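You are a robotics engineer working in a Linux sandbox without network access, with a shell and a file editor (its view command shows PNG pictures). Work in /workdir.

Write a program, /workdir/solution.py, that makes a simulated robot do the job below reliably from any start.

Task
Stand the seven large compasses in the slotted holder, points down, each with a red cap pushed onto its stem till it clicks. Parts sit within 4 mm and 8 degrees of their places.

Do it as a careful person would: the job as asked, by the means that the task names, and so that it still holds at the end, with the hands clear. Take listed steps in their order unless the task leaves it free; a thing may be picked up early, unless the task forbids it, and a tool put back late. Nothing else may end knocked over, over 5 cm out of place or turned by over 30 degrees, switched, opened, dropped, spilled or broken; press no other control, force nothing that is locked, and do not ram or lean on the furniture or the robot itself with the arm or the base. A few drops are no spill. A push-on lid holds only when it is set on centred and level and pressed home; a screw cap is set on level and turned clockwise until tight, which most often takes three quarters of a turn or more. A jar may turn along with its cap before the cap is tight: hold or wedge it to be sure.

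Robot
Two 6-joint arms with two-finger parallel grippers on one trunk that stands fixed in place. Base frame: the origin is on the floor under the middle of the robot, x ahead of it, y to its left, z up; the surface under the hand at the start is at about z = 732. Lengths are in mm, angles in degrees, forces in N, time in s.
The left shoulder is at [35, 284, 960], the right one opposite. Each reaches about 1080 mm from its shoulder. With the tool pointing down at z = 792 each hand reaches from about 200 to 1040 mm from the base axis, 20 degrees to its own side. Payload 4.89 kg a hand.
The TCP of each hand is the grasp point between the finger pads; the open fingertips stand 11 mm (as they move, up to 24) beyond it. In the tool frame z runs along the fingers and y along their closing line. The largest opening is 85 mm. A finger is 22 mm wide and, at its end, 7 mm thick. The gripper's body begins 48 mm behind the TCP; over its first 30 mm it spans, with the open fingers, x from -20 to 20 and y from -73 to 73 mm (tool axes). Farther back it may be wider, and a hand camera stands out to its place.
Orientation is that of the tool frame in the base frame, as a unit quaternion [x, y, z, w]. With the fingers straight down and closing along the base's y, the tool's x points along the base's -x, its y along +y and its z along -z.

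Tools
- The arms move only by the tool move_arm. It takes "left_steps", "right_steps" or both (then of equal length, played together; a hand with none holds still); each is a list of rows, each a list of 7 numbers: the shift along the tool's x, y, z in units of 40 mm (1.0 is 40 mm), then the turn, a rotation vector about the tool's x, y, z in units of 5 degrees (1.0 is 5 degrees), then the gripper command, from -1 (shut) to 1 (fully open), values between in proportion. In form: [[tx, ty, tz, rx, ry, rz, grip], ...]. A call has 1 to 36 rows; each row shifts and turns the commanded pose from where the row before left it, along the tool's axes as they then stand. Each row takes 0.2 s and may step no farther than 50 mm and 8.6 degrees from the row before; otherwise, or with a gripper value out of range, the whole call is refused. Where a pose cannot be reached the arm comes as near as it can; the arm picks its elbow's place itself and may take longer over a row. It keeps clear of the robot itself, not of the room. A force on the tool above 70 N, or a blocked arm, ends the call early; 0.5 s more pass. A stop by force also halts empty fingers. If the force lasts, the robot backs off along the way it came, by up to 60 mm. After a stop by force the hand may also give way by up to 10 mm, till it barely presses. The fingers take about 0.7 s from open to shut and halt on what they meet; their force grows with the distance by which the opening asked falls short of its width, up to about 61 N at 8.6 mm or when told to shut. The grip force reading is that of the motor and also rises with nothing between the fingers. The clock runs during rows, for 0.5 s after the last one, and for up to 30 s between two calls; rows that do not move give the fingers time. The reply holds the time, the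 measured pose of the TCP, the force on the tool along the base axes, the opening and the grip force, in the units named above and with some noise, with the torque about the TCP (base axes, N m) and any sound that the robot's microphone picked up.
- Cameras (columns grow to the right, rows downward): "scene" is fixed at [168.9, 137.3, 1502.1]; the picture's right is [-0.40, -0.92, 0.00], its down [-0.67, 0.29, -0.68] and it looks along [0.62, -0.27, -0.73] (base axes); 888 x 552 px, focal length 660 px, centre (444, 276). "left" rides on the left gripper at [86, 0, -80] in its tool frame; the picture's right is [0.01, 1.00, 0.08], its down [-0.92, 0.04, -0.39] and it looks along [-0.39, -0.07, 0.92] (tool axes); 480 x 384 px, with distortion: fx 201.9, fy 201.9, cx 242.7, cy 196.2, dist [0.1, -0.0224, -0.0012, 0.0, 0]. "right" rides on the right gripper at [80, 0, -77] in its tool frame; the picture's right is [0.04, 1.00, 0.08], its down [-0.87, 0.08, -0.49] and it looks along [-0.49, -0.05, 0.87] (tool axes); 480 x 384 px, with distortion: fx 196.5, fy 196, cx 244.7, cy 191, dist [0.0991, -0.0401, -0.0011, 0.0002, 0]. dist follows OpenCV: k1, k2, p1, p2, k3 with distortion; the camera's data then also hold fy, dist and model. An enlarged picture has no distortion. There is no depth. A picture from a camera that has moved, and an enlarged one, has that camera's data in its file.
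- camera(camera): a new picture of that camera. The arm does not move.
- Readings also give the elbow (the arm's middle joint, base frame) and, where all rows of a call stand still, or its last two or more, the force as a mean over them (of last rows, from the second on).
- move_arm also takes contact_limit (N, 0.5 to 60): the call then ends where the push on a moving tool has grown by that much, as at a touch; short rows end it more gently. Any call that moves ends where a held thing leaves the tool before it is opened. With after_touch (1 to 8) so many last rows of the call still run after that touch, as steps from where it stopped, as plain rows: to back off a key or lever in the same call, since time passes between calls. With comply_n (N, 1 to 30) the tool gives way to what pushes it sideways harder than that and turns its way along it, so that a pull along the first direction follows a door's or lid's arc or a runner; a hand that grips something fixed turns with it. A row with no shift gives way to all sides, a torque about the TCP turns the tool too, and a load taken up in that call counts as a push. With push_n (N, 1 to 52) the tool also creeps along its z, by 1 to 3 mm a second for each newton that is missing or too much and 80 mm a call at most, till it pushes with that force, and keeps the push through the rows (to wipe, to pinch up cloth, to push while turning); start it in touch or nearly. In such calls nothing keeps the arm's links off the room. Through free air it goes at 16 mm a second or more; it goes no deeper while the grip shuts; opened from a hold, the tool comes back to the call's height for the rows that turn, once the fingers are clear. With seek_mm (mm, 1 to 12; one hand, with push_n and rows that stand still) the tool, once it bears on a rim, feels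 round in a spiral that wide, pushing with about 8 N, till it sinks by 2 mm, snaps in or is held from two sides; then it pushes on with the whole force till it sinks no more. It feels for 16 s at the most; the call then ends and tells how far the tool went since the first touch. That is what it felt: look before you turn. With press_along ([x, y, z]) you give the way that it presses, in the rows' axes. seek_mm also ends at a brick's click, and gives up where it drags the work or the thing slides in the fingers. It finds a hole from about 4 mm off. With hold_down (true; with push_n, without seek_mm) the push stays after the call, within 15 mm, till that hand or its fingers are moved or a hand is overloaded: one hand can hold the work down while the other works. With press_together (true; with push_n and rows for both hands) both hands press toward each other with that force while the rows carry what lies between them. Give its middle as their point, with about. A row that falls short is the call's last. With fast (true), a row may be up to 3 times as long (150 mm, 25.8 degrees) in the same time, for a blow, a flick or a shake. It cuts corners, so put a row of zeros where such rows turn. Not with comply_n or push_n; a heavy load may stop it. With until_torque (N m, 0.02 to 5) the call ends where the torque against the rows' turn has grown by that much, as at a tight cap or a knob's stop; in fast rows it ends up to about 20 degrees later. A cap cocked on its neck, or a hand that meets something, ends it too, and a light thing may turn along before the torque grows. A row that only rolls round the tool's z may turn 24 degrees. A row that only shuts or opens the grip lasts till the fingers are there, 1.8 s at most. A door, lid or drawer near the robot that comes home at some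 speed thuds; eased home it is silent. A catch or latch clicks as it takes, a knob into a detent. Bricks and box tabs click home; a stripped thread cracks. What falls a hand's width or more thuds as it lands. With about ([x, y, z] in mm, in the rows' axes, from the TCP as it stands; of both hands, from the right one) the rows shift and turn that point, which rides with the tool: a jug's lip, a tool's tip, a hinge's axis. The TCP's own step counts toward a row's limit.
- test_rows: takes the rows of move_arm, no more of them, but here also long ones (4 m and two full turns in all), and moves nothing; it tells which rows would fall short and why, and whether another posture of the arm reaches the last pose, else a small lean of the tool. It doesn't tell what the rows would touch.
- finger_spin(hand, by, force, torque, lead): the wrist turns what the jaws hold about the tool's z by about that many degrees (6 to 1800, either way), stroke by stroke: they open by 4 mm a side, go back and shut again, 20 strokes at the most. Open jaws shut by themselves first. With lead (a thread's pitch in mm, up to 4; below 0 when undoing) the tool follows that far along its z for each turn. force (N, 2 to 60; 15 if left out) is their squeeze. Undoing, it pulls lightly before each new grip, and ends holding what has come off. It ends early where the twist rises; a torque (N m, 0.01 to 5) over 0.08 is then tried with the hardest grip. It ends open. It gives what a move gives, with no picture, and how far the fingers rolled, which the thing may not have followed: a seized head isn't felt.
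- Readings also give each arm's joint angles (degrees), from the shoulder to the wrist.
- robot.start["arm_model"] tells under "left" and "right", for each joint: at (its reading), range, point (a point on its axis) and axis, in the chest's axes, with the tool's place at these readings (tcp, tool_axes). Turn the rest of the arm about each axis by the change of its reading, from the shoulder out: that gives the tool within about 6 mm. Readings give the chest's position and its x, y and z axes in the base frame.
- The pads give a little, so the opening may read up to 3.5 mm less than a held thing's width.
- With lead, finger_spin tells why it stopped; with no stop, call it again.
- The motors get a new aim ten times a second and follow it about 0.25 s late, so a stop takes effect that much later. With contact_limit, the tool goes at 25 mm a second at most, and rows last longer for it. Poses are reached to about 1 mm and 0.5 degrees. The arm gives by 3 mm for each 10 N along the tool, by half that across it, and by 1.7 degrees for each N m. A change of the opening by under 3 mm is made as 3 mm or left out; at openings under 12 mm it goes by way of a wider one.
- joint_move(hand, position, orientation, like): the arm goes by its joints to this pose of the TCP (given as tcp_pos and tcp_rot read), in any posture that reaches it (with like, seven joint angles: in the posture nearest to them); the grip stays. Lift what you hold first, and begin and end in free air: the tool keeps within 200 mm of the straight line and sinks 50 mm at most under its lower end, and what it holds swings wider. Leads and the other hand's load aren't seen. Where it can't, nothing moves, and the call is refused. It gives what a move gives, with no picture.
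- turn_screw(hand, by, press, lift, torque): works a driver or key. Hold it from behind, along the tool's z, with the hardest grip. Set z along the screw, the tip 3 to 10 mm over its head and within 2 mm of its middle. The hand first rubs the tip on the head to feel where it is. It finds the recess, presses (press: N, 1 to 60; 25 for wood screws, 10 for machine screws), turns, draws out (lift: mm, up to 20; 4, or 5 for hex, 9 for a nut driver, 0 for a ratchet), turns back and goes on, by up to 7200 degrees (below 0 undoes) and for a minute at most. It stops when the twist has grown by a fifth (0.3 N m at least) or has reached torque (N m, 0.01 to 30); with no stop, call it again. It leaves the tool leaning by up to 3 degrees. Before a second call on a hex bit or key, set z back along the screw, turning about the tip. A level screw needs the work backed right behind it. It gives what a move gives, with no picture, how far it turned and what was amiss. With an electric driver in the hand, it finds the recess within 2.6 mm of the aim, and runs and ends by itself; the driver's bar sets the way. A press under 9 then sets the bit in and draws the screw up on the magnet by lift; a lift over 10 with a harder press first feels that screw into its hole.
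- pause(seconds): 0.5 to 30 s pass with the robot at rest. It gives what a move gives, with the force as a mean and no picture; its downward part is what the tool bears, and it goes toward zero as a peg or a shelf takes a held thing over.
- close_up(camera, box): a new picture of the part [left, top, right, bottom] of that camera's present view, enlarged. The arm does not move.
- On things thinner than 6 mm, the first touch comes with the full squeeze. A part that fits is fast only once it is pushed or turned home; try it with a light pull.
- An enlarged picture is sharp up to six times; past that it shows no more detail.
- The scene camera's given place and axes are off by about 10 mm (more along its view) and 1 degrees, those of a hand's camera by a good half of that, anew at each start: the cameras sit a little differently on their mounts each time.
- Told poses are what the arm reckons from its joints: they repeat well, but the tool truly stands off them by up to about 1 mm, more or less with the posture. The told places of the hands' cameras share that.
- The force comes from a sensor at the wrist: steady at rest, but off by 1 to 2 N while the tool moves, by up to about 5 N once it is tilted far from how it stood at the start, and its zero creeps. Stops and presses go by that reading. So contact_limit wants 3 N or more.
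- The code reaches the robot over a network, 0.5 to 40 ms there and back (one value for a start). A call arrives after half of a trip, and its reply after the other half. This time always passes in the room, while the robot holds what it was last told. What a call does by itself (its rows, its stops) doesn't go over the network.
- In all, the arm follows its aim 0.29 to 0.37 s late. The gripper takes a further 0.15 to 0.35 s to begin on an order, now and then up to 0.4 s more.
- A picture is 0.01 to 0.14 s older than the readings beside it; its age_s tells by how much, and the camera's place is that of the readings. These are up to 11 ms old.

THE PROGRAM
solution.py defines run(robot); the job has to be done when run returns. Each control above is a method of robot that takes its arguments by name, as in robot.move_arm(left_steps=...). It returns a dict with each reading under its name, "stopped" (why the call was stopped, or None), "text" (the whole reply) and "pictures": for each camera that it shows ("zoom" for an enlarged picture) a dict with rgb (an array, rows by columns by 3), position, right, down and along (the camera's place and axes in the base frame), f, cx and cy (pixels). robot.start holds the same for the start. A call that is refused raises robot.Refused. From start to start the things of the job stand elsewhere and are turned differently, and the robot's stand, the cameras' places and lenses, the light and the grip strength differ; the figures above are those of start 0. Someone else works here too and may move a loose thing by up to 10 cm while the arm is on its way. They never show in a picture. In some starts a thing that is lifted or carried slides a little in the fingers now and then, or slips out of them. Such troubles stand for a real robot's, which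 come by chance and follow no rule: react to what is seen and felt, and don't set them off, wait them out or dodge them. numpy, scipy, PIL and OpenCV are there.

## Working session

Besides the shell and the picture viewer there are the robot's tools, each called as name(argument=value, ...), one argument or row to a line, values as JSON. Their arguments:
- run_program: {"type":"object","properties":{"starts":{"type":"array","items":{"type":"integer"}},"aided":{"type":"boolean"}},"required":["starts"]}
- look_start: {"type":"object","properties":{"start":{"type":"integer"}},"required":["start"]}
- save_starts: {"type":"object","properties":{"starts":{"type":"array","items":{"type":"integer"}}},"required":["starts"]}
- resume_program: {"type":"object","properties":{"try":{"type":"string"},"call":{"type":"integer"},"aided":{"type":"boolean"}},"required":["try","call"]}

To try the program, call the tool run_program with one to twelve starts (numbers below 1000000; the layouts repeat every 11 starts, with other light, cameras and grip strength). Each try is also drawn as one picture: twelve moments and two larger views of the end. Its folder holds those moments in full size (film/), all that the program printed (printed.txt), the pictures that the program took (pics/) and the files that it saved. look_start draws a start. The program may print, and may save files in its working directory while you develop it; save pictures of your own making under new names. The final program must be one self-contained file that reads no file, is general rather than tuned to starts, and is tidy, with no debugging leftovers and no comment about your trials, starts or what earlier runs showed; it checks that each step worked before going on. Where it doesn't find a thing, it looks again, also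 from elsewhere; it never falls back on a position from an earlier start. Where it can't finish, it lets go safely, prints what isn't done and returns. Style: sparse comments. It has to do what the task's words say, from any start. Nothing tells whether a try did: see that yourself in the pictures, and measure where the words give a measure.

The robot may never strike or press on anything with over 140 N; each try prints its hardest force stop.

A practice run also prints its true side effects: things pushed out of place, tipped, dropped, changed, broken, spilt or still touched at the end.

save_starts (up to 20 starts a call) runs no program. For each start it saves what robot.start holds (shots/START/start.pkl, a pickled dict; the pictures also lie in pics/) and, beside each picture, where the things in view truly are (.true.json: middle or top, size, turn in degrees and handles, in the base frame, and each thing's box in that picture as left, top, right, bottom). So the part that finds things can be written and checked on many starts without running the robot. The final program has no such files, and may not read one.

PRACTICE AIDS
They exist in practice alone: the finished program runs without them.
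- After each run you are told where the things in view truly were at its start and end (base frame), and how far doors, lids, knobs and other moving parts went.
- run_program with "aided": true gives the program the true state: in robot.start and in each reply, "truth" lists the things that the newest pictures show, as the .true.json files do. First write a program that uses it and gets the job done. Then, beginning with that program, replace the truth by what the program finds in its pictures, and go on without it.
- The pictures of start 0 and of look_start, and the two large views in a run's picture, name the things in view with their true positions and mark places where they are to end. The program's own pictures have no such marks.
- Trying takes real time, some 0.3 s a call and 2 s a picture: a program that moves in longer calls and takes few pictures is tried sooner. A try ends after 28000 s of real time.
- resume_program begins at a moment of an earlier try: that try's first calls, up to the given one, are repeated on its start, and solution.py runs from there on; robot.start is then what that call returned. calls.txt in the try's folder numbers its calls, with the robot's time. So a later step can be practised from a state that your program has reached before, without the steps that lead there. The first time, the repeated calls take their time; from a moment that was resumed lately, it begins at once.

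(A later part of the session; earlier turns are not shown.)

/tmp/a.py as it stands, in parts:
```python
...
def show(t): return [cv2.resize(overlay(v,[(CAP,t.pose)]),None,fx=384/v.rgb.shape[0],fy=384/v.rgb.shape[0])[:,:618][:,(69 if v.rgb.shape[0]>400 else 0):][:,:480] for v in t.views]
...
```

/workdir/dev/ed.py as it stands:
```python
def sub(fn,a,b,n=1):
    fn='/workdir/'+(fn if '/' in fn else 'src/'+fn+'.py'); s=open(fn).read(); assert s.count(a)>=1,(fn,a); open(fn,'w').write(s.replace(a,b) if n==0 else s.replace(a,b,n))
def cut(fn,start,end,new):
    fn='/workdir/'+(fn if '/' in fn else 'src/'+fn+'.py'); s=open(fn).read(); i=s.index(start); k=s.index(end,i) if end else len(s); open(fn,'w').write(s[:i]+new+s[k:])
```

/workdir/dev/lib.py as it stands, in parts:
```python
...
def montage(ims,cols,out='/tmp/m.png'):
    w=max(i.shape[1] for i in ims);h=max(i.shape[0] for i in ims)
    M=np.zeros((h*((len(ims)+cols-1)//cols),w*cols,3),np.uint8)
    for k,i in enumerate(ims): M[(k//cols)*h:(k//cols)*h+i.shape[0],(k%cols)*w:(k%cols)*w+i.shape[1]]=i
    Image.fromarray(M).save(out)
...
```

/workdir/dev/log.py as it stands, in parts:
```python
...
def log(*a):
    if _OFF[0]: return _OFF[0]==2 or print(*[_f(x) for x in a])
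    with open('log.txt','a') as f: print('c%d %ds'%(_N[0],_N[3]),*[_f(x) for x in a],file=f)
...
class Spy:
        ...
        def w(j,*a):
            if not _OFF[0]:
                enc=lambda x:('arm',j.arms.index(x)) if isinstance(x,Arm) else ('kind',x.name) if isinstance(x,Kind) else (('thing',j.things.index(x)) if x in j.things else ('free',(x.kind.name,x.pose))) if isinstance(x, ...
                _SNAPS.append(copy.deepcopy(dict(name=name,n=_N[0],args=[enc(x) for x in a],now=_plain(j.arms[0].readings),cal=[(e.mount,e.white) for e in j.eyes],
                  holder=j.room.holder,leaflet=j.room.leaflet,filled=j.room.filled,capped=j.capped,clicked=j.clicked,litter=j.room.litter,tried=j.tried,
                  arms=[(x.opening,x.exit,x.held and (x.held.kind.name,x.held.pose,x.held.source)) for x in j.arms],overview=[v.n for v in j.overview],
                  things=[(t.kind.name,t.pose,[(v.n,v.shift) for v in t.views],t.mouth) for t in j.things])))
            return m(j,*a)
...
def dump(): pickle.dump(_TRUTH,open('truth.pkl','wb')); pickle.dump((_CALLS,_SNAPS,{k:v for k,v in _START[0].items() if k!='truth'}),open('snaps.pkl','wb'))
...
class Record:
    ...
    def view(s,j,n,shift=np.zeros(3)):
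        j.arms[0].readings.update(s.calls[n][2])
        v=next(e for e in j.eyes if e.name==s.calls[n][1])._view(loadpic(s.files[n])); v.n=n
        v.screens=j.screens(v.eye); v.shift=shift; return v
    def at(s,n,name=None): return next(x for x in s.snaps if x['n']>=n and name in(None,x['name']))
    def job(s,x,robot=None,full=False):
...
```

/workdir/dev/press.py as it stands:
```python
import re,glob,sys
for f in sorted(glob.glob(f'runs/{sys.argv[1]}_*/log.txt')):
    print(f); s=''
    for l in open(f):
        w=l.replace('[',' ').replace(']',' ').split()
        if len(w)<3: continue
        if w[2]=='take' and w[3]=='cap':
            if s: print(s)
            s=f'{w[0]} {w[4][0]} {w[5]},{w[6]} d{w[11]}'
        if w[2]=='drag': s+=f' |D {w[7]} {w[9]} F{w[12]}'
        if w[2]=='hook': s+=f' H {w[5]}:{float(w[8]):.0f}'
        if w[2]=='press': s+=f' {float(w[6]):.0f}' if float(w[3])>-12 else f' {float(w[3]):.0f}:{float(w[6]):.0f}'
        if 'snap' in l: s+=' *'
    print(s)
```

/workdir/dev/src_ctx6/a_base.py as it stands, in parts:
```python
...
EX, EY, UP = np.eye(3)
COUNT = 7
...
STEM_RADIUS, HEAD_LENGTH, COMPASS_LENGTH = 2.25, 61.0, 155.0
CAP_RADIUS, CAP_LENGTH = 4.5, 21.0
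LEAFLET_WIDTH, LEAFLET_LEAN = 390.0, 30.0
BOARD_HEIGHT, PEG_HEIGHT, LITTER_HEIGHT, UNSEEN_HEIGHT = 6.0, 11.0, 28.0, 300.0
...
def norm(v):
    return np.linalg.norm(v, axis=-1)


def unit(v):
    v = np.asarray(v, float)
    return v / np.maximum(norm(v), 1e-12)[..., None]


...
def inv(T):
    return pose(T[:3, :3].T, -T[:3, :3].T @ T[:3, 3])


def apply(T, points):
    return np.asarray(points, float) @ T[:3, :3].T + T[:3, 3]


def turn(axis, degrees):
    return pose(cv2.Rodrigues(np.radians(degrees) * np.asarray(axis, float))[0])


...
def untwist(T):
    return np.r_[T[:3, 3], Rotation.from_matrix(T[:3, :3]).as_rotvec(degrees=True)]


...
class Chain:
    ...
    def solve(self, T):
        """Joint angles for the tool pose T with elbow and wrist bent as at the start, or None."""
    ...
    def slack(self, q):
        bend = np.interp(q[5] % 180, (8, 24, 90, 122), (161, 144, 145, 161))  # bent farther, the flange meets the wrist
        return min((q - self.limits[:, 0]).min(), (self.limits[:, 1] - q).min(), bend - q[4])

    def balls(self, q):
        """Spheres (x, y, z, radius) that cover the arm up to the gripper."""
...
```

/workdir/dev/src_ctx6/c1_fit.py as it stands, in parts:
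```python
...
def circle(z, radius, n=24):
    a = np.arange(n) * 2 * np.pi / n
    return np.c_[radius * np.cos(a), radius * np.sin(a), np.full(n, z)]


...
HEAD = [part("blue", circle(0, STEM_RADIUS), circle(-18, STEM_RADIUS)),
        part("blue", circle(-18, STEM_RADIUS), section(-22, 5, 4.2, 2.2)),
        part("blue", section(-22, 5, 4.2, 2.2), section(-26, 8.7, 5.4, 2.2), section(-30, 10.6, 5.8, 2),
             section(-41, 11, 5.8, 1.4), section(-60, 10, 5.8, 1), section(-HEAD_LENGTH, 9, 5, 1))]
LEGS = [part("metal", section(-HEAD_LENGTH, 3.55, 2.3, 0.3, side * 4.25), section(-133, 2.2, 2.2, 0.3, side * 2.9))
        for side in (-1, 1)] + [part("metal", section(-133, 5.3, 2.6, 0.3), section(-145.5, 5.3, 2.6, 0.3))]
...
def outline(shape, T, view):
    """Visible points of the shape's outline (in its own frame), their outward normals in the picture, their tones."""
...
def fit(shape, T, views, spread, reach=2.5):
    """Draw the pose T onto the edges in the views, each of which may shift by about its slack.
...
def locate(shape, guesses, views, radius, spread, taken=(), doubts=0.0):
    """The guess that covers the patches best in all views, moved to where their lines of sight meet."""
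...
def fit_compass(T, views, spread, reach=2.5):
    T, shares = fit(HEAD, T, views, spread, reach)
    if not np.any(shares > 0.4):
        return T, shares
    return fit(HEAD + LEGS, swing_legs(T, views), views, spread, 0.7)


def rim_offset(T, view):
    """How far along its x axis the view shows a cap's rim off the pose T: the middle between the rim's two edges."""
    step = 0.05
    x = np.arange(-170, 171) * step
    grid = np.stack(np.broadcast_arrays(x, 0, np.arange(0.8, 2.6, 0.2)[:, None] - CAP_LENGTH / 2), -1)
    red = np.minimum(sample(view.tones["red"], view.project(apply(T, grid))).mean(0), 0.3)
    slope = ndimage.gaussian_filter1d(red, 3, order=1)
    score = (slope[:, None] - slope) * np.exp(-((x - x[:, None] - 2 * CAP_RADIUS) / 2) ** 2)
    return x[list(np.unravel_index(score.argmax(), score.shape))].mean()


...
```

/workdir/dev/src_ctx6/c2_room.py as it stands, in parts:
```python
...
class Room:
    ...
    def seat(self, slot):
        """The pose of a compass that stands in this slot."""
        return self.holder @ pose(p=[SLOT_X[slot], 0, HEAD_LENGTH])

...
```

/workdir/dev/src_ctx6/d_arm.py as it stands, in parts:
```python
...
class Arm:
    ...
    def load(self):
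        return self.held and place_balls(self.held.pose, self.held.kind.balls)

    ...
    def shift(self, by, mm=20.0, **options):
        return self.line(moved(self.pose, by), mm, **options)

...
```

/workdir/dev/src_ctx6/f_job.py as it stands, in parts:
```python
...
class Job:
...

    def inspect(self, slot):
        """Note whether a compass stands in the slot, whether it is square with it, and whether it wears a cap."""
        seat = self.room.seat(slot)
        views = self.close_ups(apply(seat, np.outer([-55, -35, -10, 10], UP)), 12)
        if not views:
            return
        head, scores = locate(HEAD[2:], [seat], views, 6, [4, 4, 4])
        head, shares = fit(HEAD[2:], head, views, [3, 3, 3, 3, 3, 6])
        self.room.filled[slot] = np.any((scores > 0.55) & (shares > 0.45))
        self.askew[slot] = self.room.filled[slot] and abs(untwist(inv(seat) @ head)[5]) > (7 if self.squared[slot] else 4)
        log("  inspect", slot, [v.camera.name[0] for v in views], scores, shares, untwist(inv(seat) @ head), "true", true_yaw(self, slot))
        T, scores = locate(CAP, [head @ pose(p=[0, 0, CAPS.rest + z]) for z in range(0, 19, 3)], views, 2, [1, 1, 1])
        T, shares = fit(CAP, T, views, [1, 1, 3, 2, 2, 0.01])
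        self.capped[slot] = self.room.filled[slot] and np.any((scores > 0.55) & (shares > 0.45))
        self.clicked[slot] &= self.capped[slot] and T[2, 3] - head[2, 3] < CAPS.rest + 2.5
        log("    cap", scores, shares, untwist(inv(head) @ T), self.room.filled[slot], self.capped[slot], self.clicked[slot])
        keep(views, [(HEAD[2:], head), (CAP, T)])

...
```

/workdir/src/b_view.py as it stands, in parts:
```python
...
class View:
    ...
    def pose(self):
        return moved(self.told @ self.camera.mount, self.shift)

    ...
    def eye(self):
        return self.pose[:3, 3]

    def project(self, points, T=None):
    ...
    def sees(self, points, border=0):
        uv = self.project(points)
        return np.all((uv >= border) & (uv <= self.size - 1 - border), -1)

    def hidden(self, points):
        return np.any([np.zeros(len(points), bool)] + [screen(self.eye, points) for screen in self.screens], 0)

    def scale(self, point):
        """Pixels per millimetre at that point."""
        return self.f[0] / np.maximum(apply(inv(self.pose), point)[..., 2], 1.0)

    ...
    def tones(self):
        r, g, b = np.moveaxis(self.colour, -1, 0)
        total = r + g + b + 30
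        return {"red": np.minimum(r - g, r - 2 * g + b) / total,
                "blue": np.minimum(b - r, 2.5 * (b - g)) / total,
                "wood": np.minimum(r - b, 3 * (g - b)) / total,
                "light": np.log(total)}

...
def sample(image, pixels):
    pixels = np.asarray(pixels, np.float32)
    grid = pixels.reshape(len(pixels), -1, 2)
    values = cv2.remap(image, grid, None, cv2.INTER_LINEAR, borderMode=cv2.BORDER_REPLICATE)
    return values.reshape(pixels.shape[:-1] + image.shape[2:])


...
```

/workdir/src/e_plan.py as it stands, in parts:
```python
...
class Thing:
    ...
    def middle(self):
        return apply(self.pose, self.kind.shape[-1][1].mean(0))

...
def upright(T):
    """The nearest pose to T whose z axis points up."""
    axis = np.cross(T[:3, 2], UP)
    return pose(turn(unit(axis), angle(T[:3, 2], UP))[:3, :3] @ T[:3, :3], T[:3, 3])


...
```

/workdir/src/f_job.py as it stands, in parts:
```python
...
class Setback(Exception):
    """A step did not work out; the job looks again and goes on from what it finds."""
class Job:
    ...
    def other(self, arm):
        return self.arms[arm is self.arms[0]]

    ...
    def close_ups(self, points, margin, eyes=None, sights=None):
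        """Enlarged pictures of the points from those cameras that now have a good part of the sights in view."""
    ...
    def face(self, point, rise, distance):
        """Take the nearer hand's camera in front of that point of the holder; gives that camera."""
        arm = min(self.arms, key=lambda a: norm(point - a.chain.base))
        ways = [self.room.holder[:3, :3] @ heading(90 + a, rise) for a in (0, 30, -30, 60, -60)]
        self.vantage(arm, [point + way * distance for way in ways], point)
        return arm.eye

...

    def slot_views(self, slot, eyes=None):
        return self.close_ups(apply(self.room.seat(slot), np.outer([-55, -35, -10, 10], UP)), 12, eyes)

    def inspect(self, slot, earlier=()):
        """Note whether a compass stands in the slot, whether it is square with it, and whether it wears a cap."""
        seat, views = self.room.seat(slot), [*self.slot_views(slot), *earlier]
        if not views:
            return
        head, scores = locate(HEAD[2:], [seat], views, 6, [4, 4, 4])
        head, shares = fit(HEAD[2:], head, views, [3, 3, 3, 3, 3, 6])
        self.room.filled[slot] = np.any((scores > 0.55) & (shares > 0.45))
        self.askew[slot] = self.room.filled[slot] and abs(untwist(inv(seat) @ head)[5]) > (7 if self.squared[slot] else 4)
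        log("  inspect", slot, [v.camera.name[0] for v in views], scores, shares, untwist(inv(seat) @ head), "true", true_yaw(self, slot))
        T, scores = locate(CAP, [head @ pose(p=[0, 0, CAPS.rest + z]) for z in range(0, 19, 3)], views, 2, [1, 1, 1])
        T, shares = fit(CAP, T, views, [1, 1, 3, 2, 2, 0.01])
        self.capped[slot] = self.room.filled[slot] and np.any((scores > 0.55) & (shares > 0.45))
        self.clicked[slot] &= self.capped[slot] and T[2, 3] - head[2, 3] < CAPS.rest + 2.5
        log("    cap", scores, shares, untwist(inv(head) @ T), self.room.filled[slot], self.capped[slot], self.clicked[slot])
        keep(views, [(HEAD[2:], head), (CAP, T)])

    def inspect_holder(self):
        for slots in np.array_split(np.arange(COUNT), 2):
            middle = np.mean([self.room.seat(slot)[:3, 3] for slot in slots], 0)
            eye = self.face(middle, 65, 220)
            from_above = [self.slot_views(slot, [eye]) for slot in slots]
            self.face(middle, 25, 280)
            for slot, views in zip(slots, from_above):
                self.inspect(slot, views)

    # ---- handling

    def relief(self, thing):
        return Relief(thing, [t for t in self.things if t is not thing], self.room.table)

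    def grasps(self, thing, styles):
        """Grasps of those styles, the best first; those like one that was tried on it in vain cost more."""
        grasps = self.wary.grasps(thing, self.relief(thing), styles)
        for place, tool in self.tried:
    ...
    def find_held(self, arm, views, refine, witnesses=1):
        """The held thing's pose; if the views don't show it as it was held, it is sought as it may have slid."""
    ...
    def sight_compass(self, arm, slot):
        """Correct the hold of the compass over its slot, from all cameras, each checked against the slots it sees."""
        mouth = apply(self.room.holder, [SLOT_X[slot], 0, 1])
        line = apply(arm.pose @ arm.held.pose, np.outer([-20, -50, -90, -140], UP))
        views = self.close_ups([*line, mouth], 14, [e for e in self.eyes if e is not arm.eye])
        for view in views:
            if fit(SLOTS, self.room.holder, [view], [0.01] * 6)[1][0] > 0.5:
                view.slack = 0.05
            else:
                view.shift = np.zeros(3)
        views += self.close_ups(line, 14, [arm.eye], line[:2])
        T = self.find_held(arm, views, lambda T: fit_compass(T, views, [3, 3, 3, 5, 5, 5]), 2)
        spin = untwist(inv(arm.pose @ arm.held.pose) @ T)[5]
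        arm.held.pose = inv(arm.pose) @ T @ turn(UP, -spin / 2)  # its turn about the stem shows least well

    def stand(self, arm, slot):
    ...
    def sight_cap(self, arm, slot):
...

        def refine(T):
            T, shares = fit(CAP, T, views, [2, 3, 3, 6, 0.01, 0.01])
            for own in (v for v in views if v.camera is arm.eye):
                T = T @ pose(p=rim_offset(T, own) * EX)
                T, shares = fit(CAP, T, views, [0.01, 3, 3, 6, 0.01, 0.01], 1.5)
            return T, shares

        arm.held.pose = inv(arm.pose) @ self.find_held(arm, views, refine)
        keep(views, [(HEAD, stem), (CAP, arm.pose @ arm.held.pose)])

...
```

```bash
cd /workdir && cat > dev/spinset.py <<'E'
exec(open('/workdir/dev/lib.py').read())
_OFF[0]=2
rows=[]
for run in sys.argv[2:]:
    R=Record(run); TR=pickle.load(open(f'runs/{run}/truth.pkl','rb'))
    for x in R.snaps:
        if x['name']!='sight_compass': continue
        j,(arm,slot)=R.job(x); got=[]
        def fh(arm,views,refine,w): got.append(views); raise Setback()
        j.find_held=fh
        try: j.sight_compass(arm,slot)
        except Setback: pass
        views=got[0]; G=arm.pose@arm.held.pose
        L=[t for v in views for t in TR.get(v.n,[]) if t['name'].startswith('large') and norm(t['centre']-apply(G,-77*UP))<25]
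        if not L: continue
        yaw=lambda T:(np.degrees(np.arctan2(T[1,0],T[0,0]))-L[0]['yaw']+90)%180-90
        T,sc=locate(HEAD,[G],views,6,[3]*3); sh=[v.shift.copy() for v in views]; res=[]
        for a,s in ((0,5),(-12,0.3),(-8,.3),(-4,.3),(0,.3),(4,.3),(8,.3),(12,.3)):
            for v,h in zip(views,sh): v.shift=h.copy()
            F,shares=fit_compass(T@turn(UP,a),views,[3,3,3,5,5,s]); res.append((yaw(F),shares))
        rows.append((run,x['n'],yaw(G),[v.camera.name[0] if v.camera is not arm.eye else 'o' for v in views],res))
pickle.dump(rows,open(sys.argv[1],'wb'))
E
(timeout 560 python dev/spinset.py /tmp/sp0.pkl 032_start{25,30,31,22} 033_start{20002,36} & timeout 560 python dev/spinset.py /tmp/sp1.pkl 032_start{23,24,26} 033_start{777779,5006,1001}; wait); python - <<'E'
import pickle,numpy as np
rows=pickle.load(open('/tmp/sp0.pkl','rb'))+pickle.load(open('/tmp/sp1.pkl','rb'))
A=np.arange(-12,13,4)
def st(n,e): e=np.array(e); print(n,len(e),'rms %.2f'%np.sqrt(np.mean(e**2)),'>4:',(abs(e)>4).sum(),'>7:',(abs(e)>7).sum(),'max %.0f'%abs(e).max())
g=np.array([r[2] for r in rows]); f=np.array([r[4][0][0] for r in rows])
st('guess',g); st('free',f); st('half',(g+f)/2)
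for beta in (10,20,40,80):
  for pr in (5,8):
    e=[]
    for r in rows:
        s=np.array([np.nansum(x[1]) for x in r[4][1:]]); w=np.exp(beta*(s-s.max())-0.5*(A/pr)**2); e.append(w@[x[0] for x in r[4][1:]]/w.sum())
    st(f'soft{beta},{pr}',e)
E
```

```text
guess 160 rms 3.51 >4: 23 >7: 11 max 14
free 160 rms 3.72 >4: 21 >7: 11 max 19
half 160 rms 3.22 >4: 14 >7: 8 max 15
soft10,5 160 rms 3.06 >4: 16 >7: 8 max 12
soft10,8 160 rms 3.26 >4: 26 >7: 9 max 11
soft20,5 160 rms 3.23 >4: 24 >7: 9 max 12
soft20,8 160 rms 3.43 >4: 29 >7: 10 max 11
soft40,5 160 rms 3.51 >4: 28 >7: 12 max 13
soft40,8 160 rms 3.59 >4: 29 >7: 11 max 12
soft80,5 160 rms 3.75 >4: 32 >7: 14 max 14
soft80,8 160 rms 3.73 >4: 33 >7: 14 max 12
```

```bash
cd /workdir && python - <<'E'
import pickle,numpy as np
np.set_printoptions(precision=2,suppress=True,linewidth=220)
rows=pickle.load(open('/tmp/sp0.pkl','rb'))+pickle.load(open('/tmp/sp1.pkl','rb'))
for r in rows:
    if abs(r[4][0][0])>5.5: print(r[0][4:],r[1],''.join(r[3]),'guess %.0f free %.0f'%(r[2],r[4][0][0]),' '.join('%.0f:'%x[0]+'/'.join('%.0f'%(100*s) for s in x[1]) for x in r[4][1:]))
E
cat > /tmp/t.py <<'E'
exec(open('/workdir/dev/lib.py').read())
ims=[]
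for run,n in (('033_start20002',106),('032_start25',98)):
    R=Record(run); TR=pickle.load(open(f'runs/{run}/truth.pkl','rb'))
    j,(arm,slot)=R.job(R.at(n,'sight_compass')); got=[]
    def fh(arm,views,refine,w): got.append(views); raise Setback()
    j.find_held=fh
    try: j.sight_compass(arm,slot)
    except Setback: pass
    views=got[0]; G=arm.pose@arm.held.pose
    t=[t for v in views for t in TR.get(v.n,[]) if t['name'].startswith('large') and norm(t['centre']-apply(G,-77*UP))<25][0]
    T,sc=locate(HEAD,[G],views,6,[3]*3); a=-((np.degrees(np.arctan2(T[1,0],T[0,0]))-t['yaw']+90)%180-90)
    F,sh=fit_compass(T@turn(UP,a),views,[3,3,3,5,5,.01]); print(a,sh)
    for v in views[-2:]:
        c=v.project(apply(F,-50*UP)); S=4
        im=cv2.warpAffine(np.uint8(np.clip(v.rgb*1.6,0,255)),np.c_[np.eye(2)*S,240-c*S],(480,480),flags=cv2.INTER_CUBIC)
        p,_,_=outline(HEAD+LEGS,F,v)
        for x,y in ((v.project(apply(F,p))-c)*S+240).astype(int): cv2.circle(im,(x,y),1,(0,255,0),-1)
        ims.append(im)
montage(ims,4)
E
python /tmp/t.py
```

```text
start25 104 lo guess -3 free -12 -15:80/97 -11:82/96 -7:79/96 -4:74/88 1:65/89 5:55/89 9:56/88
start25 107 lo guess -9 free -15 -21:71/95 -17:72/95 -13:70/94 -9:68/94 -4:69/96 -1:70/96 3:53/94
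start25 112 lo guess -12 free -12 -24:53/87 -20:62/91 -16:70/93 -12:72/89 -9:69/89 -4:69/90 -1:74/90
start25 118 lo guess -13 free -11 -25:69/90 -21:53/88 -17:65/88 -13:70/89 -9:79/89 -5:66/93 -1:76/93
start25 124 lo guess -14 free -12 -26:49/87 -22:59/86 -18:61/86 -14:73/89 -10:76/93 -6:63/95 -2:76/95
start25 129 lo guess -13 free -11 -26:49/89 -22:74/90 -17:62/89 -13:73/92 -10:76/96 -5:62/96 -1:76/97
start25 233 lo guess -2 free -8 -13:91/95 -10:90/98 -6:87/99 -2:86/99 2:74/95 6:63/95 10:57/98
start31 159 sro guess 0 free -7 -12:73/84/99 -8:71/91/99 -4:82/91/100 0:87/88/100 4:85/67/99 8:62/59/93 12:65/62/93
start20002 106 slo guess -1 free -11 -13:74/75/98 -9:73/77/99 -5:84/83/98 -1:79/71/99 2:80/62/98 6:81/58/99 11:77/53/96
start20002 110 lo guess -6 free -13 -18:76/99 -14:73/99 -11:77/99 -6:70/98 -2:65/98 1:68/98 5:59/97
start20002 113 lo guess -10 free -19 -22:52/98 -18:71/95 -15:74/96 -11:75/98 -6:68/97 -2:73/98 1:72/98
1.3558827178342057 [0.8  0.67 0.99]
-1.315826632139391 [0.76 0.98]
```

View /tmp/m.png

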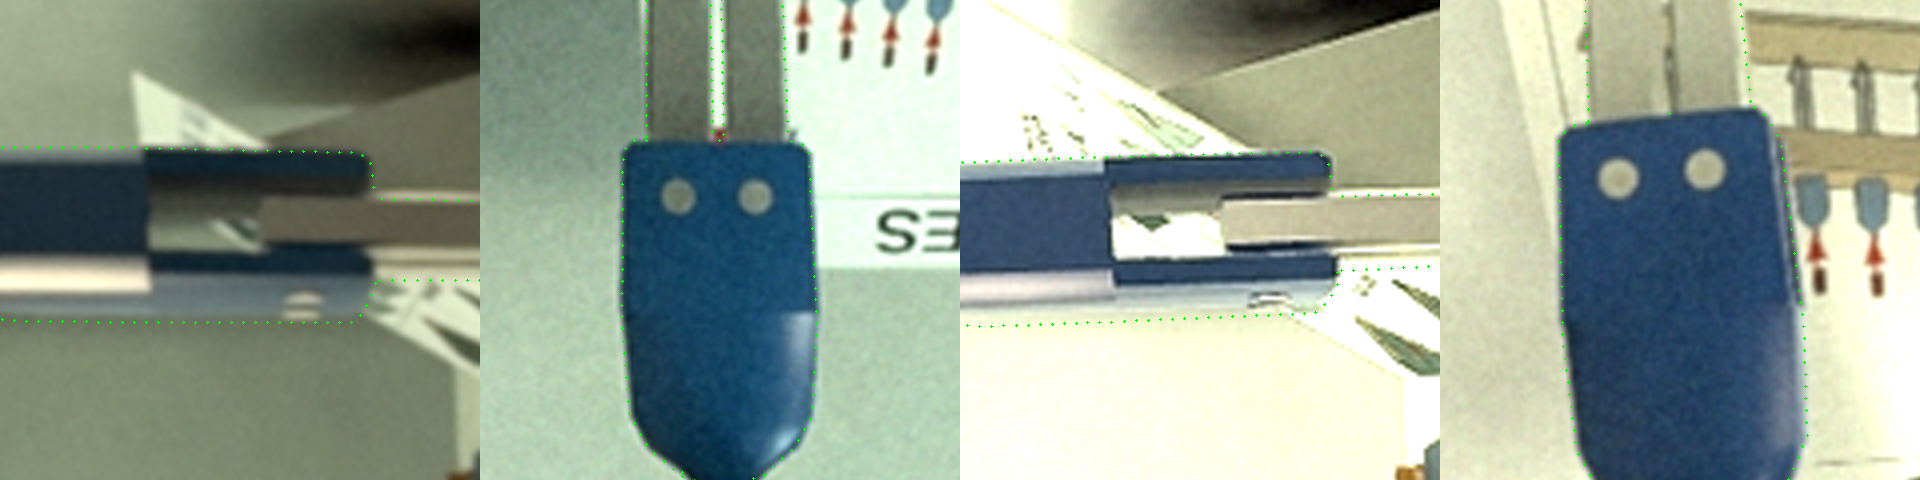

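```bash
cd /workdir && python - <<'E'
exec(open('dev/ed.py').read())
sub('c1_fit','''def rim_offset(T, view):''','''def rivet_spin(T, view):
    """By how many degrees the two rivets on a head's face show it turned about its stem from the pose T; None if they don't show."""
    toward = unit(apply(inv(T), view.eye) - RIVET_Z * UP)
    y, step = np.sign(toward[1]) * RIVET_Y, 0.1
    z, x = np.mgrid[-45:46, -85:86] * step
    grid = apply(T, np.stack([x, np.full(x.shape, y), z + RIVET_Z], -1))
    corners = grid[::45, ::85].reshape(-1, 3)
    if abs(toward[1]) < 0.5 or not view.sees(corners).all() or view.hidden(corners).any():
        return None
    discs = np.float32(np.clip(2.4 - np.hypot(abs(x) - RIVET_X, z), 0, 1))[15:-15, 20:-20]
    _, score, _, (column, row) = cv2.minMaxLoc(cv2.matchTemplate(-sample(view.tones["blue"], view.project(grid)), discs, cv2.TM_CCOEFF_NORMED))
    log("    rivets", view.camera.name, score, column - 20, row - 15)
    _RIV[:] = score, row - 15, toward, view.scale(T[:3, 3])
    return -np.degrees((column - 20) * step / y) if score > 0.7 else None


def rim_offset(T, view):''')
sub('a_base',"CAP_RADIUS, CAP_LENGTH = 4.5, 21.0\n","RIVET_X, RIVET_Y, RIVET_Z = 4.2, 6.0, -55.0\nCAP_RADIUS, CAP_LENGTH = 4.5, 21.0\n")
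E
cat > dev/spinset.py <<'E'
exec(open('/workdir/dev/lib.py').read())
_OFF[0]=2
rows=[]; _RIV=[]
for run in sys.argv[2:]:
    R=Record(run); TR=pickle.load(open(f'runs/{run}/truth.pkl','rb'))
    for x in R.snaps:
        if x['name']=='sight_compass':
            j,(arm,slot)=R.job(x); got=[]
            def fh(arm,views,refine,w): got.append(views); raise Setback()
            j.find_held=fh
            try: j.sight_compass(arm,slot)
            except Setback: pass
            views=got[0]; G=arm.pose@arm.held.pose
            T,sc=locate(HEAD,[G],views,6,[3]*3); F,shares=fit_compass(T,views,[3,3,3,5,5,0.5]); own=arm.eye
        elif x['name']=='inspect':
            j,a=R.job(x); own=None
            try: views=j.slot_views(a[0])+list(a[1] if len(a)>1 else [])
            except LookupError: continue
            G=j.room.seat(a[0])
            if not views: continue
            T,sc=locate(HEAD[2:],[G],views,6,[4]*3); F,shares=fit(HEAD[2:],T,views,[3,3,3,3,3,0.5])
        else: continue
        L=[t for v in views for t in TR.get(v.n,[]) if t['name'].startswith('large') and norm(t['centre']-apply(G,-77*UP))<25]
        if not L: continue
        yaw=lambda T:(np.degrees(np.arctan2(T[1,0],T[0,0]))-L[0]['yaw']+90)%180-90
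        for v,s in zip(views,shares):
            _RIV[:]=[]; a=rivet_spin(F,v)
            if _RIV: rows.append((run,x['n'],x['name'][0],'o' if v.camera is own else v.camera.name[0],yaw(F),np.nan if a is None else a,s,*_RIV))
pickle.dump(rows,open(sys.argv[1],'wb'))
E
(timeout 560 python dev/spinset.py /tmp/sp0.pkl 032_start{25,30,31,22} 033_start{20002,36} & timeout 560 python dev/spinset.py /tmp/sp1.pkl 032_start{23,24,26} 033_start{777779,5006,1001}; wait); cat > /tmp/st.py <<'E'
import pickle,numpy as np
rows=pickle.load(open('/tmp/sp0.pkl','rb'))+pickle.load(open('/tmp/sp1.pkl','rb'))
def st(n,R):
    if not R: return
    e=np.array([r[4]+r[5] for r in R]); ok=~np.isnan(e); e=e[ok]
    if len(e): print(n,len(R),'found',len(e),'mean %.1f rms %.2f'%(e.mean(),np.sqrt(np.mean(e**2))),'>4:',(abs(e)>4).sum(),'max %.0f'%abs(e).max(),'score %.2f row %.1f scale %.1f'%tuple(np.median([(r[7],r[8],r[10]) for r in R],0)))
st('own',[r for r in rows if r[3]=='o'])
st('sight other',[r for r in rows if r[3]!='o' and r[2]=='s'])
for c in ('s','lr'):
  for lo,hi in ((-1,-.5),(-.5,-.3),(-.3,-.12),(-.12,.12),(.12,.3),(.3,.5),(.5,1)): st(f'inspect {c} {lo}',[r for r in rows if r[2]=='i' and r[3] in c and lo<r[9][0]<=hi])
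R=[r for r in rows if r[3]=='o' and not np.isnan(r[5])]; print(np.polyfit([-r[4] for r in R],[r[5] for r in R],1))
E
python /tmp/st.py
```

```text
own 160 found 160 mean 0.1 rms 0.82 >4: 0 max 3 score 0.98 row -2.0 scale 2.6
sight other 65 found 65 mean -0.5 rms 2.24 >4: 1 max 13 score 0.95 row 0.0 scale 3.3
inspect s -1 24 found 24 mean 1.9 rms 2.80 >4: 3 max 6 score 0.96 row -2.0 scale 3.6
inspect s -0.5 5 found 5 mean 1.1 rms 1.20 >4: 0 max 2 score 0.96 row -1.0 scale 3.8
inspect s 0.3 11 found 11 mean -0.8 rms 2.07 >4: 0 max 4 score 0.96 row -2.0 scale 4.0
inspect s 0.5 36 found 36 mean 1.3 rms 3.84 >4: 12 max 8 score 0.98 row -2.0 scale 4.3
inspect lr -1 35 found 35 mean 0.2 rms 2.86 >4: 7 max 6 score 0.98 row -2.0 scale 3.8
inspect lr -0.5 37 found 35 mean 1.2 rms 1.67 >4: 0 max 3 score 0.98 row -2.0 scale 4.6
inspect lr -0.3 69 found 69 mean 2.4 rms 3.08 >4: 10 max 13 score 0.98 row -2.0 scale 4.6
inspect lr -0.12 103 found 103 mean 0.1 rms 1.13 >4: 0 max 3 score 0.98 row -1.0 scale 4.5
inspect lr 0.12 57 found 57 mean -0.9 rms 1.42 >4: 1 max 5 score 0.98 row -2.0 scale 4.6
inspect lr 0.3 25 found 25 mean -1.3 rms 1.70 >4: 0 max 3 score 0.98 row -1.0 scale 4.6
inspect lr 0.5 1 found 1 mean 5.2 rms 5.23 >4: 1 max 5 score 0.96 row -2.0 scale 5.2
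[0.9738354  0.15064884]
```

```bash
cd /workdir && python - <<'E'
exec(open('dev/ed.py').read())
cut('c1_fit','def rivet_spin','def rim_offset','''def rivet_spin(T, views):
    """By how many degrees a compass is turned about its stem from the pose T: its rivets then lie off its outline's middle."""
    step = 0.1
    z, x = np.mgrid[-45:46, -85:86] * step
    discs = np.float32(np.clip(2.4 - np.hypot(abs(x) - RIVET_X, z), 0, 1))[15:-15, 20:-20]
    ways = {view: unit(apply(inv(T), view.eye) - RIVET_Z * UP) for view in views}
    for view in sorted(views, key=lambda v: abs(ways[v][0] / ways[v][1])):
        y = np.sign(ways[view][1]) * RIVET_Y
        centred, _ = fit(HEAD[2:], T, [copy.copy(view)], [2, 0.01, 2, 0.01, 1, 0.01], 1)
        grid = apply(centred, np.stack([x, np.full(x.shape, y), z + RIVET_Z], -1))
        corners = grid[::45, ::85].reshape(-1, 3)
        if abs(ways[view][1]) > 0.5 and view.sees(corners).all() and not view.hidden(corners).any():
            match = cv2.matchTemplate(-sample(view.tones["blue"], view.project(grid)), discs, cv2.TM_CCOEFF_NORMED)
            if match.max() > 0.7:
                return -np.degrees((match.max(0).argmax() - 20) * step / y)
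    return 0.0


''')
sub('a_base','4.2, 6.0, -55.0','4.2, 6.0, -55.2')
sub('f_job','''        T = self.find_held(arm, views, lambda T: fit_compass(T, views, [3, 3, 3, 5, 5, 5]), 2)
        spin = untwist(inv(arm.pose @ arm.held.pose) @ T)[5]
        arm.held.pose = inv(arm.pose) @ T @ turn(UP, -spin / 2)  # its turn about the stem shows least well
''','''
        def refine(T):
            for _ in range(2):
                T, shares = fit_compass(T, views, [3, 3, 3, 5, 5, 0.1])
                T = T @ turn(UP, rivet_spin(T, views[-1:]))
            return T, shares

        arm.held.pose = inv(arm.pose) @ self.find_held(arm, views, refine, 2)
''')
cut('f_job','    def slot_views','        if not views:\n            return\n        head','''    def inspect(self, slot):
        """Note whether a compass stands in the slot, whether it is square with it, and whether it wears a cap."""
        seat = self.room.seat(slot)
        views = self.close_ups(apply(seat, np.outer([-55, -35, -10, 10], UP)), 12)
''')
sub('f_job','''        self.askew[slot] = self.room.filled[slot] and abs(untwist(inv(seat) @ head)[5]) > (7 if self.squared[slot] else 4)
''','''        head = head @ turn(UP, rivet_spin(head, views))
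        self.askew[slot] = self.room.filled[slot] and abs(untwist(inv(seat) @ head)[5]) > (7 if self.squared[slot] else 4)
''')
sub('f_job','[3, 3, 3, 3, 3, 6])','[3, 3, 3, 3, 3, 0.5])')
cut('f_job','        for slots in np.array_split(np.arange(COUNT), 2):','    # ---- handling','''        for slot in range(COUNT):
            self.face(self.room.seat(slot)[:3, 3], 25, 280)
            self.inspect(slot)

''')
E
grep -n -A8 "def inspect_holder" src/f_job.py; python - <<'E'
s=open('/workdir/dev/spinset.py').read()
s=s.replace("F,shares=fit_compass(T,views,[3,3,3,5,5,0.5]); own=arm.eye","""F=T; own=arm.eye
            for _ in range(2): F,shares=fit_compass(F,views,[3,3,3,5,5,0.1]); F=F@turn(UP,rivet_spin(F,views[-1:]))""")
s=s.replace("j.slot_views(a[0])+list(a[1] if len(a)>1 else [])","j.close_ups(apply(j.room.seat(a[0]), np.outer([-55, -35, -10, 10], UP)), 12)")
s=s[:s.index("        for v,s in zip(views,shares):")]+"""        if own: rows.append((run,x['n'],'s','o',yaw(F),0,np.sort(shares[~np.isnan(shares)])[-2:][0],0,0,[0],0))
        else:
          for v in views:
            w=unit(apply(inv(F),v.eye)-RIVET_Z*UP)
            if abs(w[1])>.5: rows.append((run,x['n'],'i',v.camera.name[0],yaw(F),rivet_spin(F,[v]),0,0,0,w,0))
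pickle.dump(rows,open(sys.argv[1],'wb'))
"""
open('/workdir/dev/spinset.py','w').write(s)
E
(timeout 560 python dev/spinset.py /tmp/sp0.pkl 032_start{25,30,31,22} 033_start{20002,36} & timeout 560 python dev/spinset.py /tmp/sp1.pkl 032_start{23,24,26} 033_start{777779,5006,1001}; wait); sed -i '$d' /tmp/st.py; echo "print(sorted((round(r[6],2),r[0],r[1]) for r in rows if r[3]=='o')[:5])" >> /tmp/st.py; python /tmp/st.py | cut -c1-300
```

```text
263:    def inspect_holder(self):
264-        for slot in range(COUNT):
265-            self.face(self.room.seat(slot)[:3, 3], 25, 280)
266-            self.inspect(slot)
267-
268-    # ---- handling
269-
270-    def relief(self, thing):
271-        return Relief(thing, [t for t in self.things if t is not thing], self.room.table)
own 160 found 160 mean -0.1 rms 0.97 >4: 0 max 4 score 0.00 row 0.0 scale 0.0
inspect s -1 25 found 25 mean 1.8 rms 3.07 >4: 2 max 6 score 0.00 row 0.0 scale 0.0
inspect s -0.5 5 found 5 mean 2.0 rms 2.15 >4: 0 max 3 score 0.00 row 0.0 scale 0.0
inspect s -0.12 2 found 2 mean -0.3 rms 2.50 >4: 0 max 3 score 0.00 row 0.0 scale 0.0
inspect s 0.12 1 found 1 mean -1.8 rms 1.81 >4: 0 max 2 score 0.00 row 0.0 scale 0.0
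inspect s 0.3 15 found 15 mean -0.3 rms 2.70 >4: 2 max 6 score 0.00 row 0.0 scale 0.0
inspect s 0.5 37 found 37 mean 0.9 rms 4.73 >4: 20 max 12 score 0.00 row 0.0 scale 0.0
inspect lr -1 37 found 37 mean 1.3 rms 3.94 >4: 12 max 10 score 0.00 row 0.0 scale 0.0
inspect lr -0.5 37 found 37 mean 1.3 rms 1.94 >4: 3 max 5 score 0.00 row 0.0 scale 0.0
inspect lr -0.3 69 found 69 mean 2.2 rms 2.99 >4: 13 max 12 score 0.00 row 0.0 scale 0.0
inspect lr -0.12 103 found 103 mean 0.1 rms 1.15 >4: 1 max 4 score 0.00 row 0.0 scale 0.0
inspect lr 0.12 59 found 59 mean -1.0 rms 1.70 >4: 3 max 6 score 0.00 row 0.0 scale 0.0
inspect lr 0.3 25 found 25 mean -1.6 rms 2.03 >4: 1 max 4 score 0.00 row 0.0 scale 0.0
inspect lr 0.5 1 found 1 mean 4.3 rms 4.27 >4: 1 max 4 score 0.00 row 0.0 scale 0.0
[(np.float64(0.6), '032_start25', 129), (np.float64(0.63), '033_start20002', 110), (np.float64(0.67), '032_start25', 104), (np.float64(0.68), '032_start22', 221), (np.float64(0.69), '032_start23', 251)]
```

```bash
cd /workdir && grep -B75 "does not go onto" runs/033_start36/log.txt | grep -v "settle\|press" | cut -c1-150 | tail -42; python dev/press.py 033 | tail -12 | cut -c1-200; sed -n '/^c461/,/^c473/p' runs/033_start777779/log.txt | head -5 | cut -c1-200; grep -n "^ *46[0-4] " runs/033_start777779/calls.txt
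```

```text
c429 844s   off [-0.86 0.31 -1.32] 0.26
c432 851s   drag [0.00 -1.00 0.00] 0 -8.00 [-0.25 8.54 3.15] [0.10 0.70 0.20]
c433 854s   hook [-0.05 0.26 1.30] [0.30 -0.40 -0.10]
c442 861s   stem [r l] [0.68 0.82] [0.02 -0.06 6.55] [[0.38 0.19 -0.18] [0.20 0.56 -0.28]]
c442 861s   held [r l] [0.68 0.79] [0.95 0.94] [-0.38 -0.30 -0.40 0.21 -0.00 0.00]
c442 861s   off [-0.40 0.41 -2.45] 0.40
c446 868s   drag [0.00 -1.00 0.00] 1.80 -9.50 [2.04 9.31 1.20] [-0.30 -0.70 0.40]
c447 871s   hook [1.91 -0.11 0.34] [0.30 -0.90 0.50]
c455 878s   stem [r l] [0.67 0.80] [0.05 -0.07 6.57] [[0.22 0.21 -0.16] [0.12 0.53 -0.65]]
c455 878s   held [r l] [0.67 0.81] [1.00 1.00] [0.28 0.29 0.15 -0.14 -0.00 0.00]
c455 878s   off [1.88 0.22 -0.90] 0.35
c458 884s   drag [0.00 -1.00 0.00] -1.80 -8.00 [-0.31 8.55 2.52] [-0.90 -0.40 -0.40]
c459 887s   hook [-0.04 0.74 0.77] [-0.50 -0.90 -0.30]
c469 895s   stem [r l] [0.58 0.83] [-0.02 -0.04 6.49] [[0.21 0.21 -0.13] [0.07 0.74 -0.57]]
c469 895s   held [r l] [0.67 0.79] [0.99 1.00] [-0.28 0.29 -0.08 -0.09 -0.00 0.00]
c469 895s   off [-1.66 0.25 -1.51] 0.32
c472 902s   drag [0.00 -1.00 0.00] 0 -8.00 [-0.68 8.95 2.74] [0.10 -0.60 -0.60]
c473 905s   hook [-0.37 0.61 1.61] [0.40 -1.10 -0.20]
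c483 913s   stem [r l] [0.58 0.81] [0.08 -0.20 6.56] [[0.36 0.05 -0.14] [0.13 0.51 -0.33]]
c483 913s   held [r l] [0.68 0.80] [1.00 1.00] [0.34 -0.56 0.46 -0.17 -0.00 0.00]
c483 913s   off [0.68 -0.58 -0.72] 0.17
c486 920s   drag [0.00 -1.00 0.00] 0.90 -8.00 [0.98 8.41 3.02] [-0.30 -0.10 0.30]
c487 923s   hook [0.90 0.04 1.08] [-0.40 -0.60 0.60]
c494 928s   stem [r l] [0.67 0.81] [-0.03 -0.07 6.50] [[0.41 0.00 -0.10] [0.42 0.62 -0.32]]
c494 928s   held [r l] [0.68 0.80] [0.96 1.00] [0.01 -0.17 -0.41 0.20 -0.00 0.00]
c494 928s   off [0.91 0.48 -2.24] 0.60
c497 935s   drag [0.00 -1.00 0.00] -0.90 -8.00 [0.25 8.25 2.75] [-0.20 -0.40 0.00]
c498 937s   hook [-0.98 0.33 1.22] [0.00 -1.00 0.60]
c505 942s   stem [r l] [0.66 0.81] [0.04 -0.11 6.46] [[0.34 0.14 -0.22] [0.40 0.69 -0.19]]
c505 942s   held [r l] [0.68 0.80] [0.99 1.00] [-0.15 0.09 0.09 0.02 -0.00 0.00]
c505 942s   off [-0.59 0.61 -1.96] 0.38
c509 950s   drag [0.00 -1.00 0.00] 0 -9.50 [0.35 9.97 2.61] [-0.40 0.70 0.40]
c510 953s   hook [-0.49 0.30 0.59] [-0.20 0.10 0.70]
c517 958s   stem [r l] [0.65 0.80] [0.08 -0.20 6.18] [[0.03 0.87 -0.31] [0.57 0.47 -0.59]]
c517 958s   held [r l] [0.66 0.79] [1.00 0.90] [0.23 0.68 0.21 -1.71 -0.00 0.00]
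c517 958s   off [0.31 0.43 -1.84] 1.73
c520 965s   drag [0.00 -1.00 0.00] 1.80 -8.00 [1.93 8.59 3.31] [0.00 -0.10 -0.10]
c521 968s   hook [1.05 0.35 1.24] [-0.20 -1.00 -0.10]
c531 976s   stem [r l] [0.59 0.82] [0.05 -0.18 6.33] [[0.05 1.05 -0.17] [0.36 0.69 -0.28]]
c531 976s   held [r l] [0.66 0.78] [0.99 0.93] [0.15 -0.03 0.13 -0.03 -0.00 0.00]
c531 976s   off [3.00 0.53 -0.73] 0.29
c532 977s SETBACK the cap does not go onto its stem [run w work w fit_one w cap_on]
c278 r 38,0 d2.65 |D -8.00 5.49 F0.10 H -4.08:-0 2 0 1 -13:0 -15:3 -16:8 -17:13 -17:18 * -17:21
c315 r 38,0 d3.01 |D -9.50 6.22 F0.10 H -4.59:0 0 0 1 -13:1 -16:5 -16:8 -16:13 -17:18 -17:22 * -17:25
c352 r 38,0 d2.31 |D -11.00 7.65 F0.90 H -4.13:0 0 1 1 -14:2 -16:6 -16:10 -16:15 * -16:17
c389 l 38,0 d1.90 |D -9.50 6.14 F-0.20 H -3.26:-0 -0 0 -0 -13:0 -16:3 -16:8 -17:12 -17:16 * -17:19
c425 r 25,0 d3.22 |D -12.50 7.45 F0.00 H -4.47:0 1 1 0 -14:1 -16:5 -16:9 -16:14 -17:17 * -17:20
c465 r -20,0 d3.19
c484 l 38,0 d2.10 |D -9.50 6.57 F-1.90 H -3.84:-0 -0 0 0 -13:-0 -16:4 -16:7 -17:12 * -17:15
runs/033_start777779/log.txt
c330 l 38,0 d1.58 |D -9.50 8.34 F-5.80 H -4.02:0 0 0 0 -13:0 -16:5 -16:10 -17:15 * -17:18
c371 l 38,0 d1.93 |D -11.00 8.68 F-4.80 H -3.08:-0 5 10 0 1 -14:1 -17:6 -17:11 -17:16 * -18:19
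c406 r 38,0 d1.98 |D -11.00 9.35 F-6.50 H -3.56:0 6 1 1 -13:0 -16:6 -17:12 * -18:15
c448 r 25,0 d2.12 |D -12.50 8.50 F-10.60
c461 799s   drag [-0.00 -1.00 -0.00] 0 -12.50 [-0.07 8.50 -1.36] [-0.90 -10.60 2.90]
c462 800s    TEXT [stopped in row 6 (right hand): the held thing left the tool; the commanded pose is now the measured one]
c462 800s SETBACK the thing left the fingers [run w work w fit_one w cap_on hook checked]
c473 821s Traceback (most recent call last):
460:460 797.9 s move_arm
461:461 799.1 s move_arm
462:462 800.6 s move_arm
463:463 801.8 s move_arm
464:464 805.7 s move_arm
```

```bash
cd /workdir && sed -n '/^c41[0-9].*PLAN/,/^c442/p' runs/033_start36/log.txt | cut -c1-150; cat > /tmp/t.py <<'E'
exec(open('/workdir/dev/lib.py').read())
R=Record('033_start36'); j,(arm,slot)=R.job(R.at(440,'sight_cap'))
print(arm.name,slot,arm.joints,arm.readings[arm.name+'_joint angles'],arm.chain.limits.T, arm.chain.slack(arm.joints))
top,Rr=j.room.seat(slot)[:3,3],upright(arm.pose@arm.held.pose)[:3,:3]; fm=pose(p=CAP_LENGTH/2*UP)@inv(arm.held.pose)
for way in np.array([-EY, EX, -EX, EY]) @ j.room.holder[:3, :3].T:
  for out,z,tilt in ((2,-2,14),(-11,-2,14),(0,-4,0)):
    T=pose(turn(np.cross(UP,way),tilt)[:3,:3]@Rr,top+out*way+z*UP)@fm; q=arm.chain.solve(T); print(way,q,q is not None and arm.chain.slack(q))
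E
python /tmp/t.py
```

```text
left 0 [ 45.8  60.4  53.  162.9  75.6 -11.8] [45.8, 60.4, 0.0, 53.0, 162.9, 75.6, -11.8] [[-164.  -89.   14.  -60.   15. -169.]
 [ 164.  106.  158.  267.  164.  169.]] 39.0
[ 0.03 -1.    0.  ] [ 48.2   62.92  40.99 142.33  83.96 -16.61] 26.986055433054283
[ 0.03 -1.    0.  ] [ 47.62  60.76  45.27 144.4   83.6  -17.07] 31.266020024086288
[ 0.03 -1.    0.  ] [ 45.87  61.27  53.2  164.29  75.71 -11.78] 39.204110391826724
[1.   0.03 0.  ] [ 43.45  62.32  46.83 151.15  66.94  -5.89] 32.834967472615936
[1.   0.03 0.  ] [ 44.09  61.08  49.38 152.65  67.38  -5.37] 35.37603127108895
[1.   0.03 0.  ] [ 45.87  61.27  53.2  164.29  75.71 -11.78] 39.204110391826724
[-1.   -0.03 -0.  ] [ 48.18  62.    56.95 176.76  83.77 -19.  ] 42.95170948030306
[-1.   -0.03 -0.  ] [ 47.45  62.95  54.95 175.66  83.15 -19.39] 40.9495105259867
[-1.   -0.03 -0.  ] [ 45.87  61.27  53.2  164.29  75.71 -11.78] 39.204110391826724
[-0.03  1.   -0.  ] [ 43.89  63.87  58.   184.08  68.69  -4.55] 42.13195935093982
[-0.03  1.   -0.  ] [ 44.57  65.42  54.7  182.44  69.28  -4.21] 40.583550537458336
[-0.03  1.   -0.  ] [ 45.87  61.27  53.2  164.29  75.71 -11.78] 39.204110391826724
```

```bash
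cd /workdir && awk '{n=substr($1,2)+0} n>=408 && n<=442' runs/033_start36/log.txt | grep -v settle| cut -c1-130 | head -24; cat >> /tmp/t.py <<'E'
o=j.other(arm); print(o.joints,o.pose[:3,3],top)
way=-j.room.holder[:3,1]
for out,z,tilt in ((0,10,0),(2,-2,14),(-11,-2,14),(0,-4,0),(0,-18,0)):
    T=pose(turn(np.cross(UP,way),tilt)[:3,:3]@Rr,top+out*way+z*UP)@fm; q=arm.chain.solve(T); A,B=arm.balls(q),o.balls()
    D=cdist(A[:,:3],B[:,:3])-A[:,3:]-B[:,3]; print('gap',D.min(),np.unravel_index(D.argmin(),D.shape))
E
python /tmp/t.py | tail -6; python dev/press.py 033 | grep -A14 start36 | cut -c1-150; cat runs/033_start36/calls.txt | sed -n 430,433p
```

```text
c408 821s   hook [1.60 0.24 0.58] [0.10 -1.20 0.10]
c409 822s    press 0.58 [0.00 -0.80 3.60] 9.20
c410 823s    press -0.19 [0.40 -1.80 7.40] 9.20
c416 827s   stem [r l] [0.70 0.81] [0.02 -0.08 6.52] [[0.37 0.24 -0.12] [0.76 0.79 -0.42]]
c416 827s   held [r l] [0.67 0.80] [0.97 0.90] [0.03 -0.15 0.21 0.04 -0.00 0.00]
c416 827s   off [0.94 0.17 -1.26] 0.42
c420 835s   drag [0.00 -1.00 0.00] -0.90 -9.50 [-0.06 9.42 2.55] [0.10 0.00 0.10]
c421 838s   hook [-0.51 -0.02 0.80] [0.20 -0.70 -0.10]
c422 839s    press 0.80 [0.10 -0.50 3.90] 9.20
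c423 840s    press -0.09 [0.30 -1.20 7.80] 9.20
c429 844s   stem [r l] [0.68 0.82] [0.05 -0.06 6.49] [[0.11 0.27 -0.15] [0.38 0.72 -0.17]]
c429 844s   held [r l] [0.67 0.80] [0.99 1.00] [0.24 0.14 0.10 -0.18 -0.00 0.00]
c429 844s   off [-0.86 0.31 -1.32] 0.26
c432 851s   drag [0.00 -1.00 0.00] 0 -8.00 [-0.25 8.54 3.15] [0.10 0.70 0.20]
c433 854s   hook [-0.05 0.26 1.30] [0.30 -0.40 -0.10]
c434 855s    press 1.30 [-0.30 0.00 3.40] 9.20
c435 856s    press -0.04 [0.40 -0.90 6.80] 9.20
c436 857s    press -0.14 [0.50 -1.00 10.70] 9.20
c442 861s   stem [r l] [0.68 0.82] [0.02 -0.06 6.55] [[0.38 0.19 -0.18] [0.20 0.56 -0.28]]
c442 861s   held [r l] [0.68 0.79] [0.95 0.94] [-0.38 -0.30 -0.40 0.21 -0.00 0.00]
c442 861s   off [-0.40 0.41 -2.45] 0.40
[ -4.9  54.8  29.5  49.5 121.  118.8] [ 759.  -470.7 1016.8] [ 607.58 -432.52  905.93]
gap 49.441482427425115 (np.int64(32), np.int64(9))
gap 7.58515634205456 (np.int64(32), np.int64(9))
gap 11.515563223667783 (np.int64(32), np.int64(9))
gap 58.38258941271951 (np.int64(32), np.int64(9))
gap 67.98067443428377 (np.int64(32), np.int64(9))
runs/033_start36/log.txt
c318 r 38,0 d1.80 |D -11.00 6.19 F-13.80 H -4.01:-1 -1 -0 -1 -13:-1 -16:3 * -16:9
c347 l 38,0 d0.36 |D -12.50 7.69 F-11.40 H -3.73:0 0 1 1 -12:0 -16:4 * -16:6
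c385 l 38,0 d1.26 |D -8.00 9.00 F-0.10 H 1.94:0 3 8 |D -9.50 9.70 F-0.40 H 0.58:0 4 7 |D -9.50 9.42 F0.00 H 0.80:-0 4 8 |D -8.00 8.54 F0.70 H 1.30:-0 
runs/033_start5006/log.txt
c242 r 38,0 d2.97 |D -9.50 6.05 F0.90 H -4.04:0 3 4 0 -12:0 -15:4 -16:9 -16:13 -17:18 * -17:22
c278 r 38,0 d2.65 |D -8.00 5.49 F0.10 H -4.08:-0 2 0 1 -13:0 -15:3 -16:8 -17:13 -17:18 * -17:21
c315 r 38,0 d3.01 |D -9.50 6.22 F0.10 H -4.59:0 0 0 1 -13:1 -16:5 -16:8 -16:13 -17:18 -17:22 * -17:25
c352 r 38,0 d2.31 |D -11.00 7.65 F0.90 H -4.13:0 0 1 1 -14:2 -16:6 -16:10 -16:15 * -16:17
c389 l 38,0 d1.90 |D -9.50 6.14 F-0.20 H -3.26:-0 -0 0 -0 -13:0 -16:3 -16:8 -17:12 -17:16 * -17:19
c425 r 25,0 d3.22 |D -12.50 7.45 F0.00 H -4.47:0 1 1 0 -14:1 -16:5 -16:9 -16:14 -17:17 * -17:20
c465 r -20,0 d3.19
c484 l 38,0 d2.10 |D -9.50 6.57 F-1.90 H -3.84:-0 -0 0 0 -13:-0 -16:4 -16:7 -17:12 * -17:15
runs/033_start777779/log.txt
c330 l 38,0 d1.58 |D -9.50 8.34 F-5.80 H -4.02:0 0 0 0 -13:0 -16:5 -16:10 -17:15 * -17:18
430 846.3 s move_arm
431 850.1 s move_arm
432 851.3 s move_arm
433 854.1 s move_arm
```

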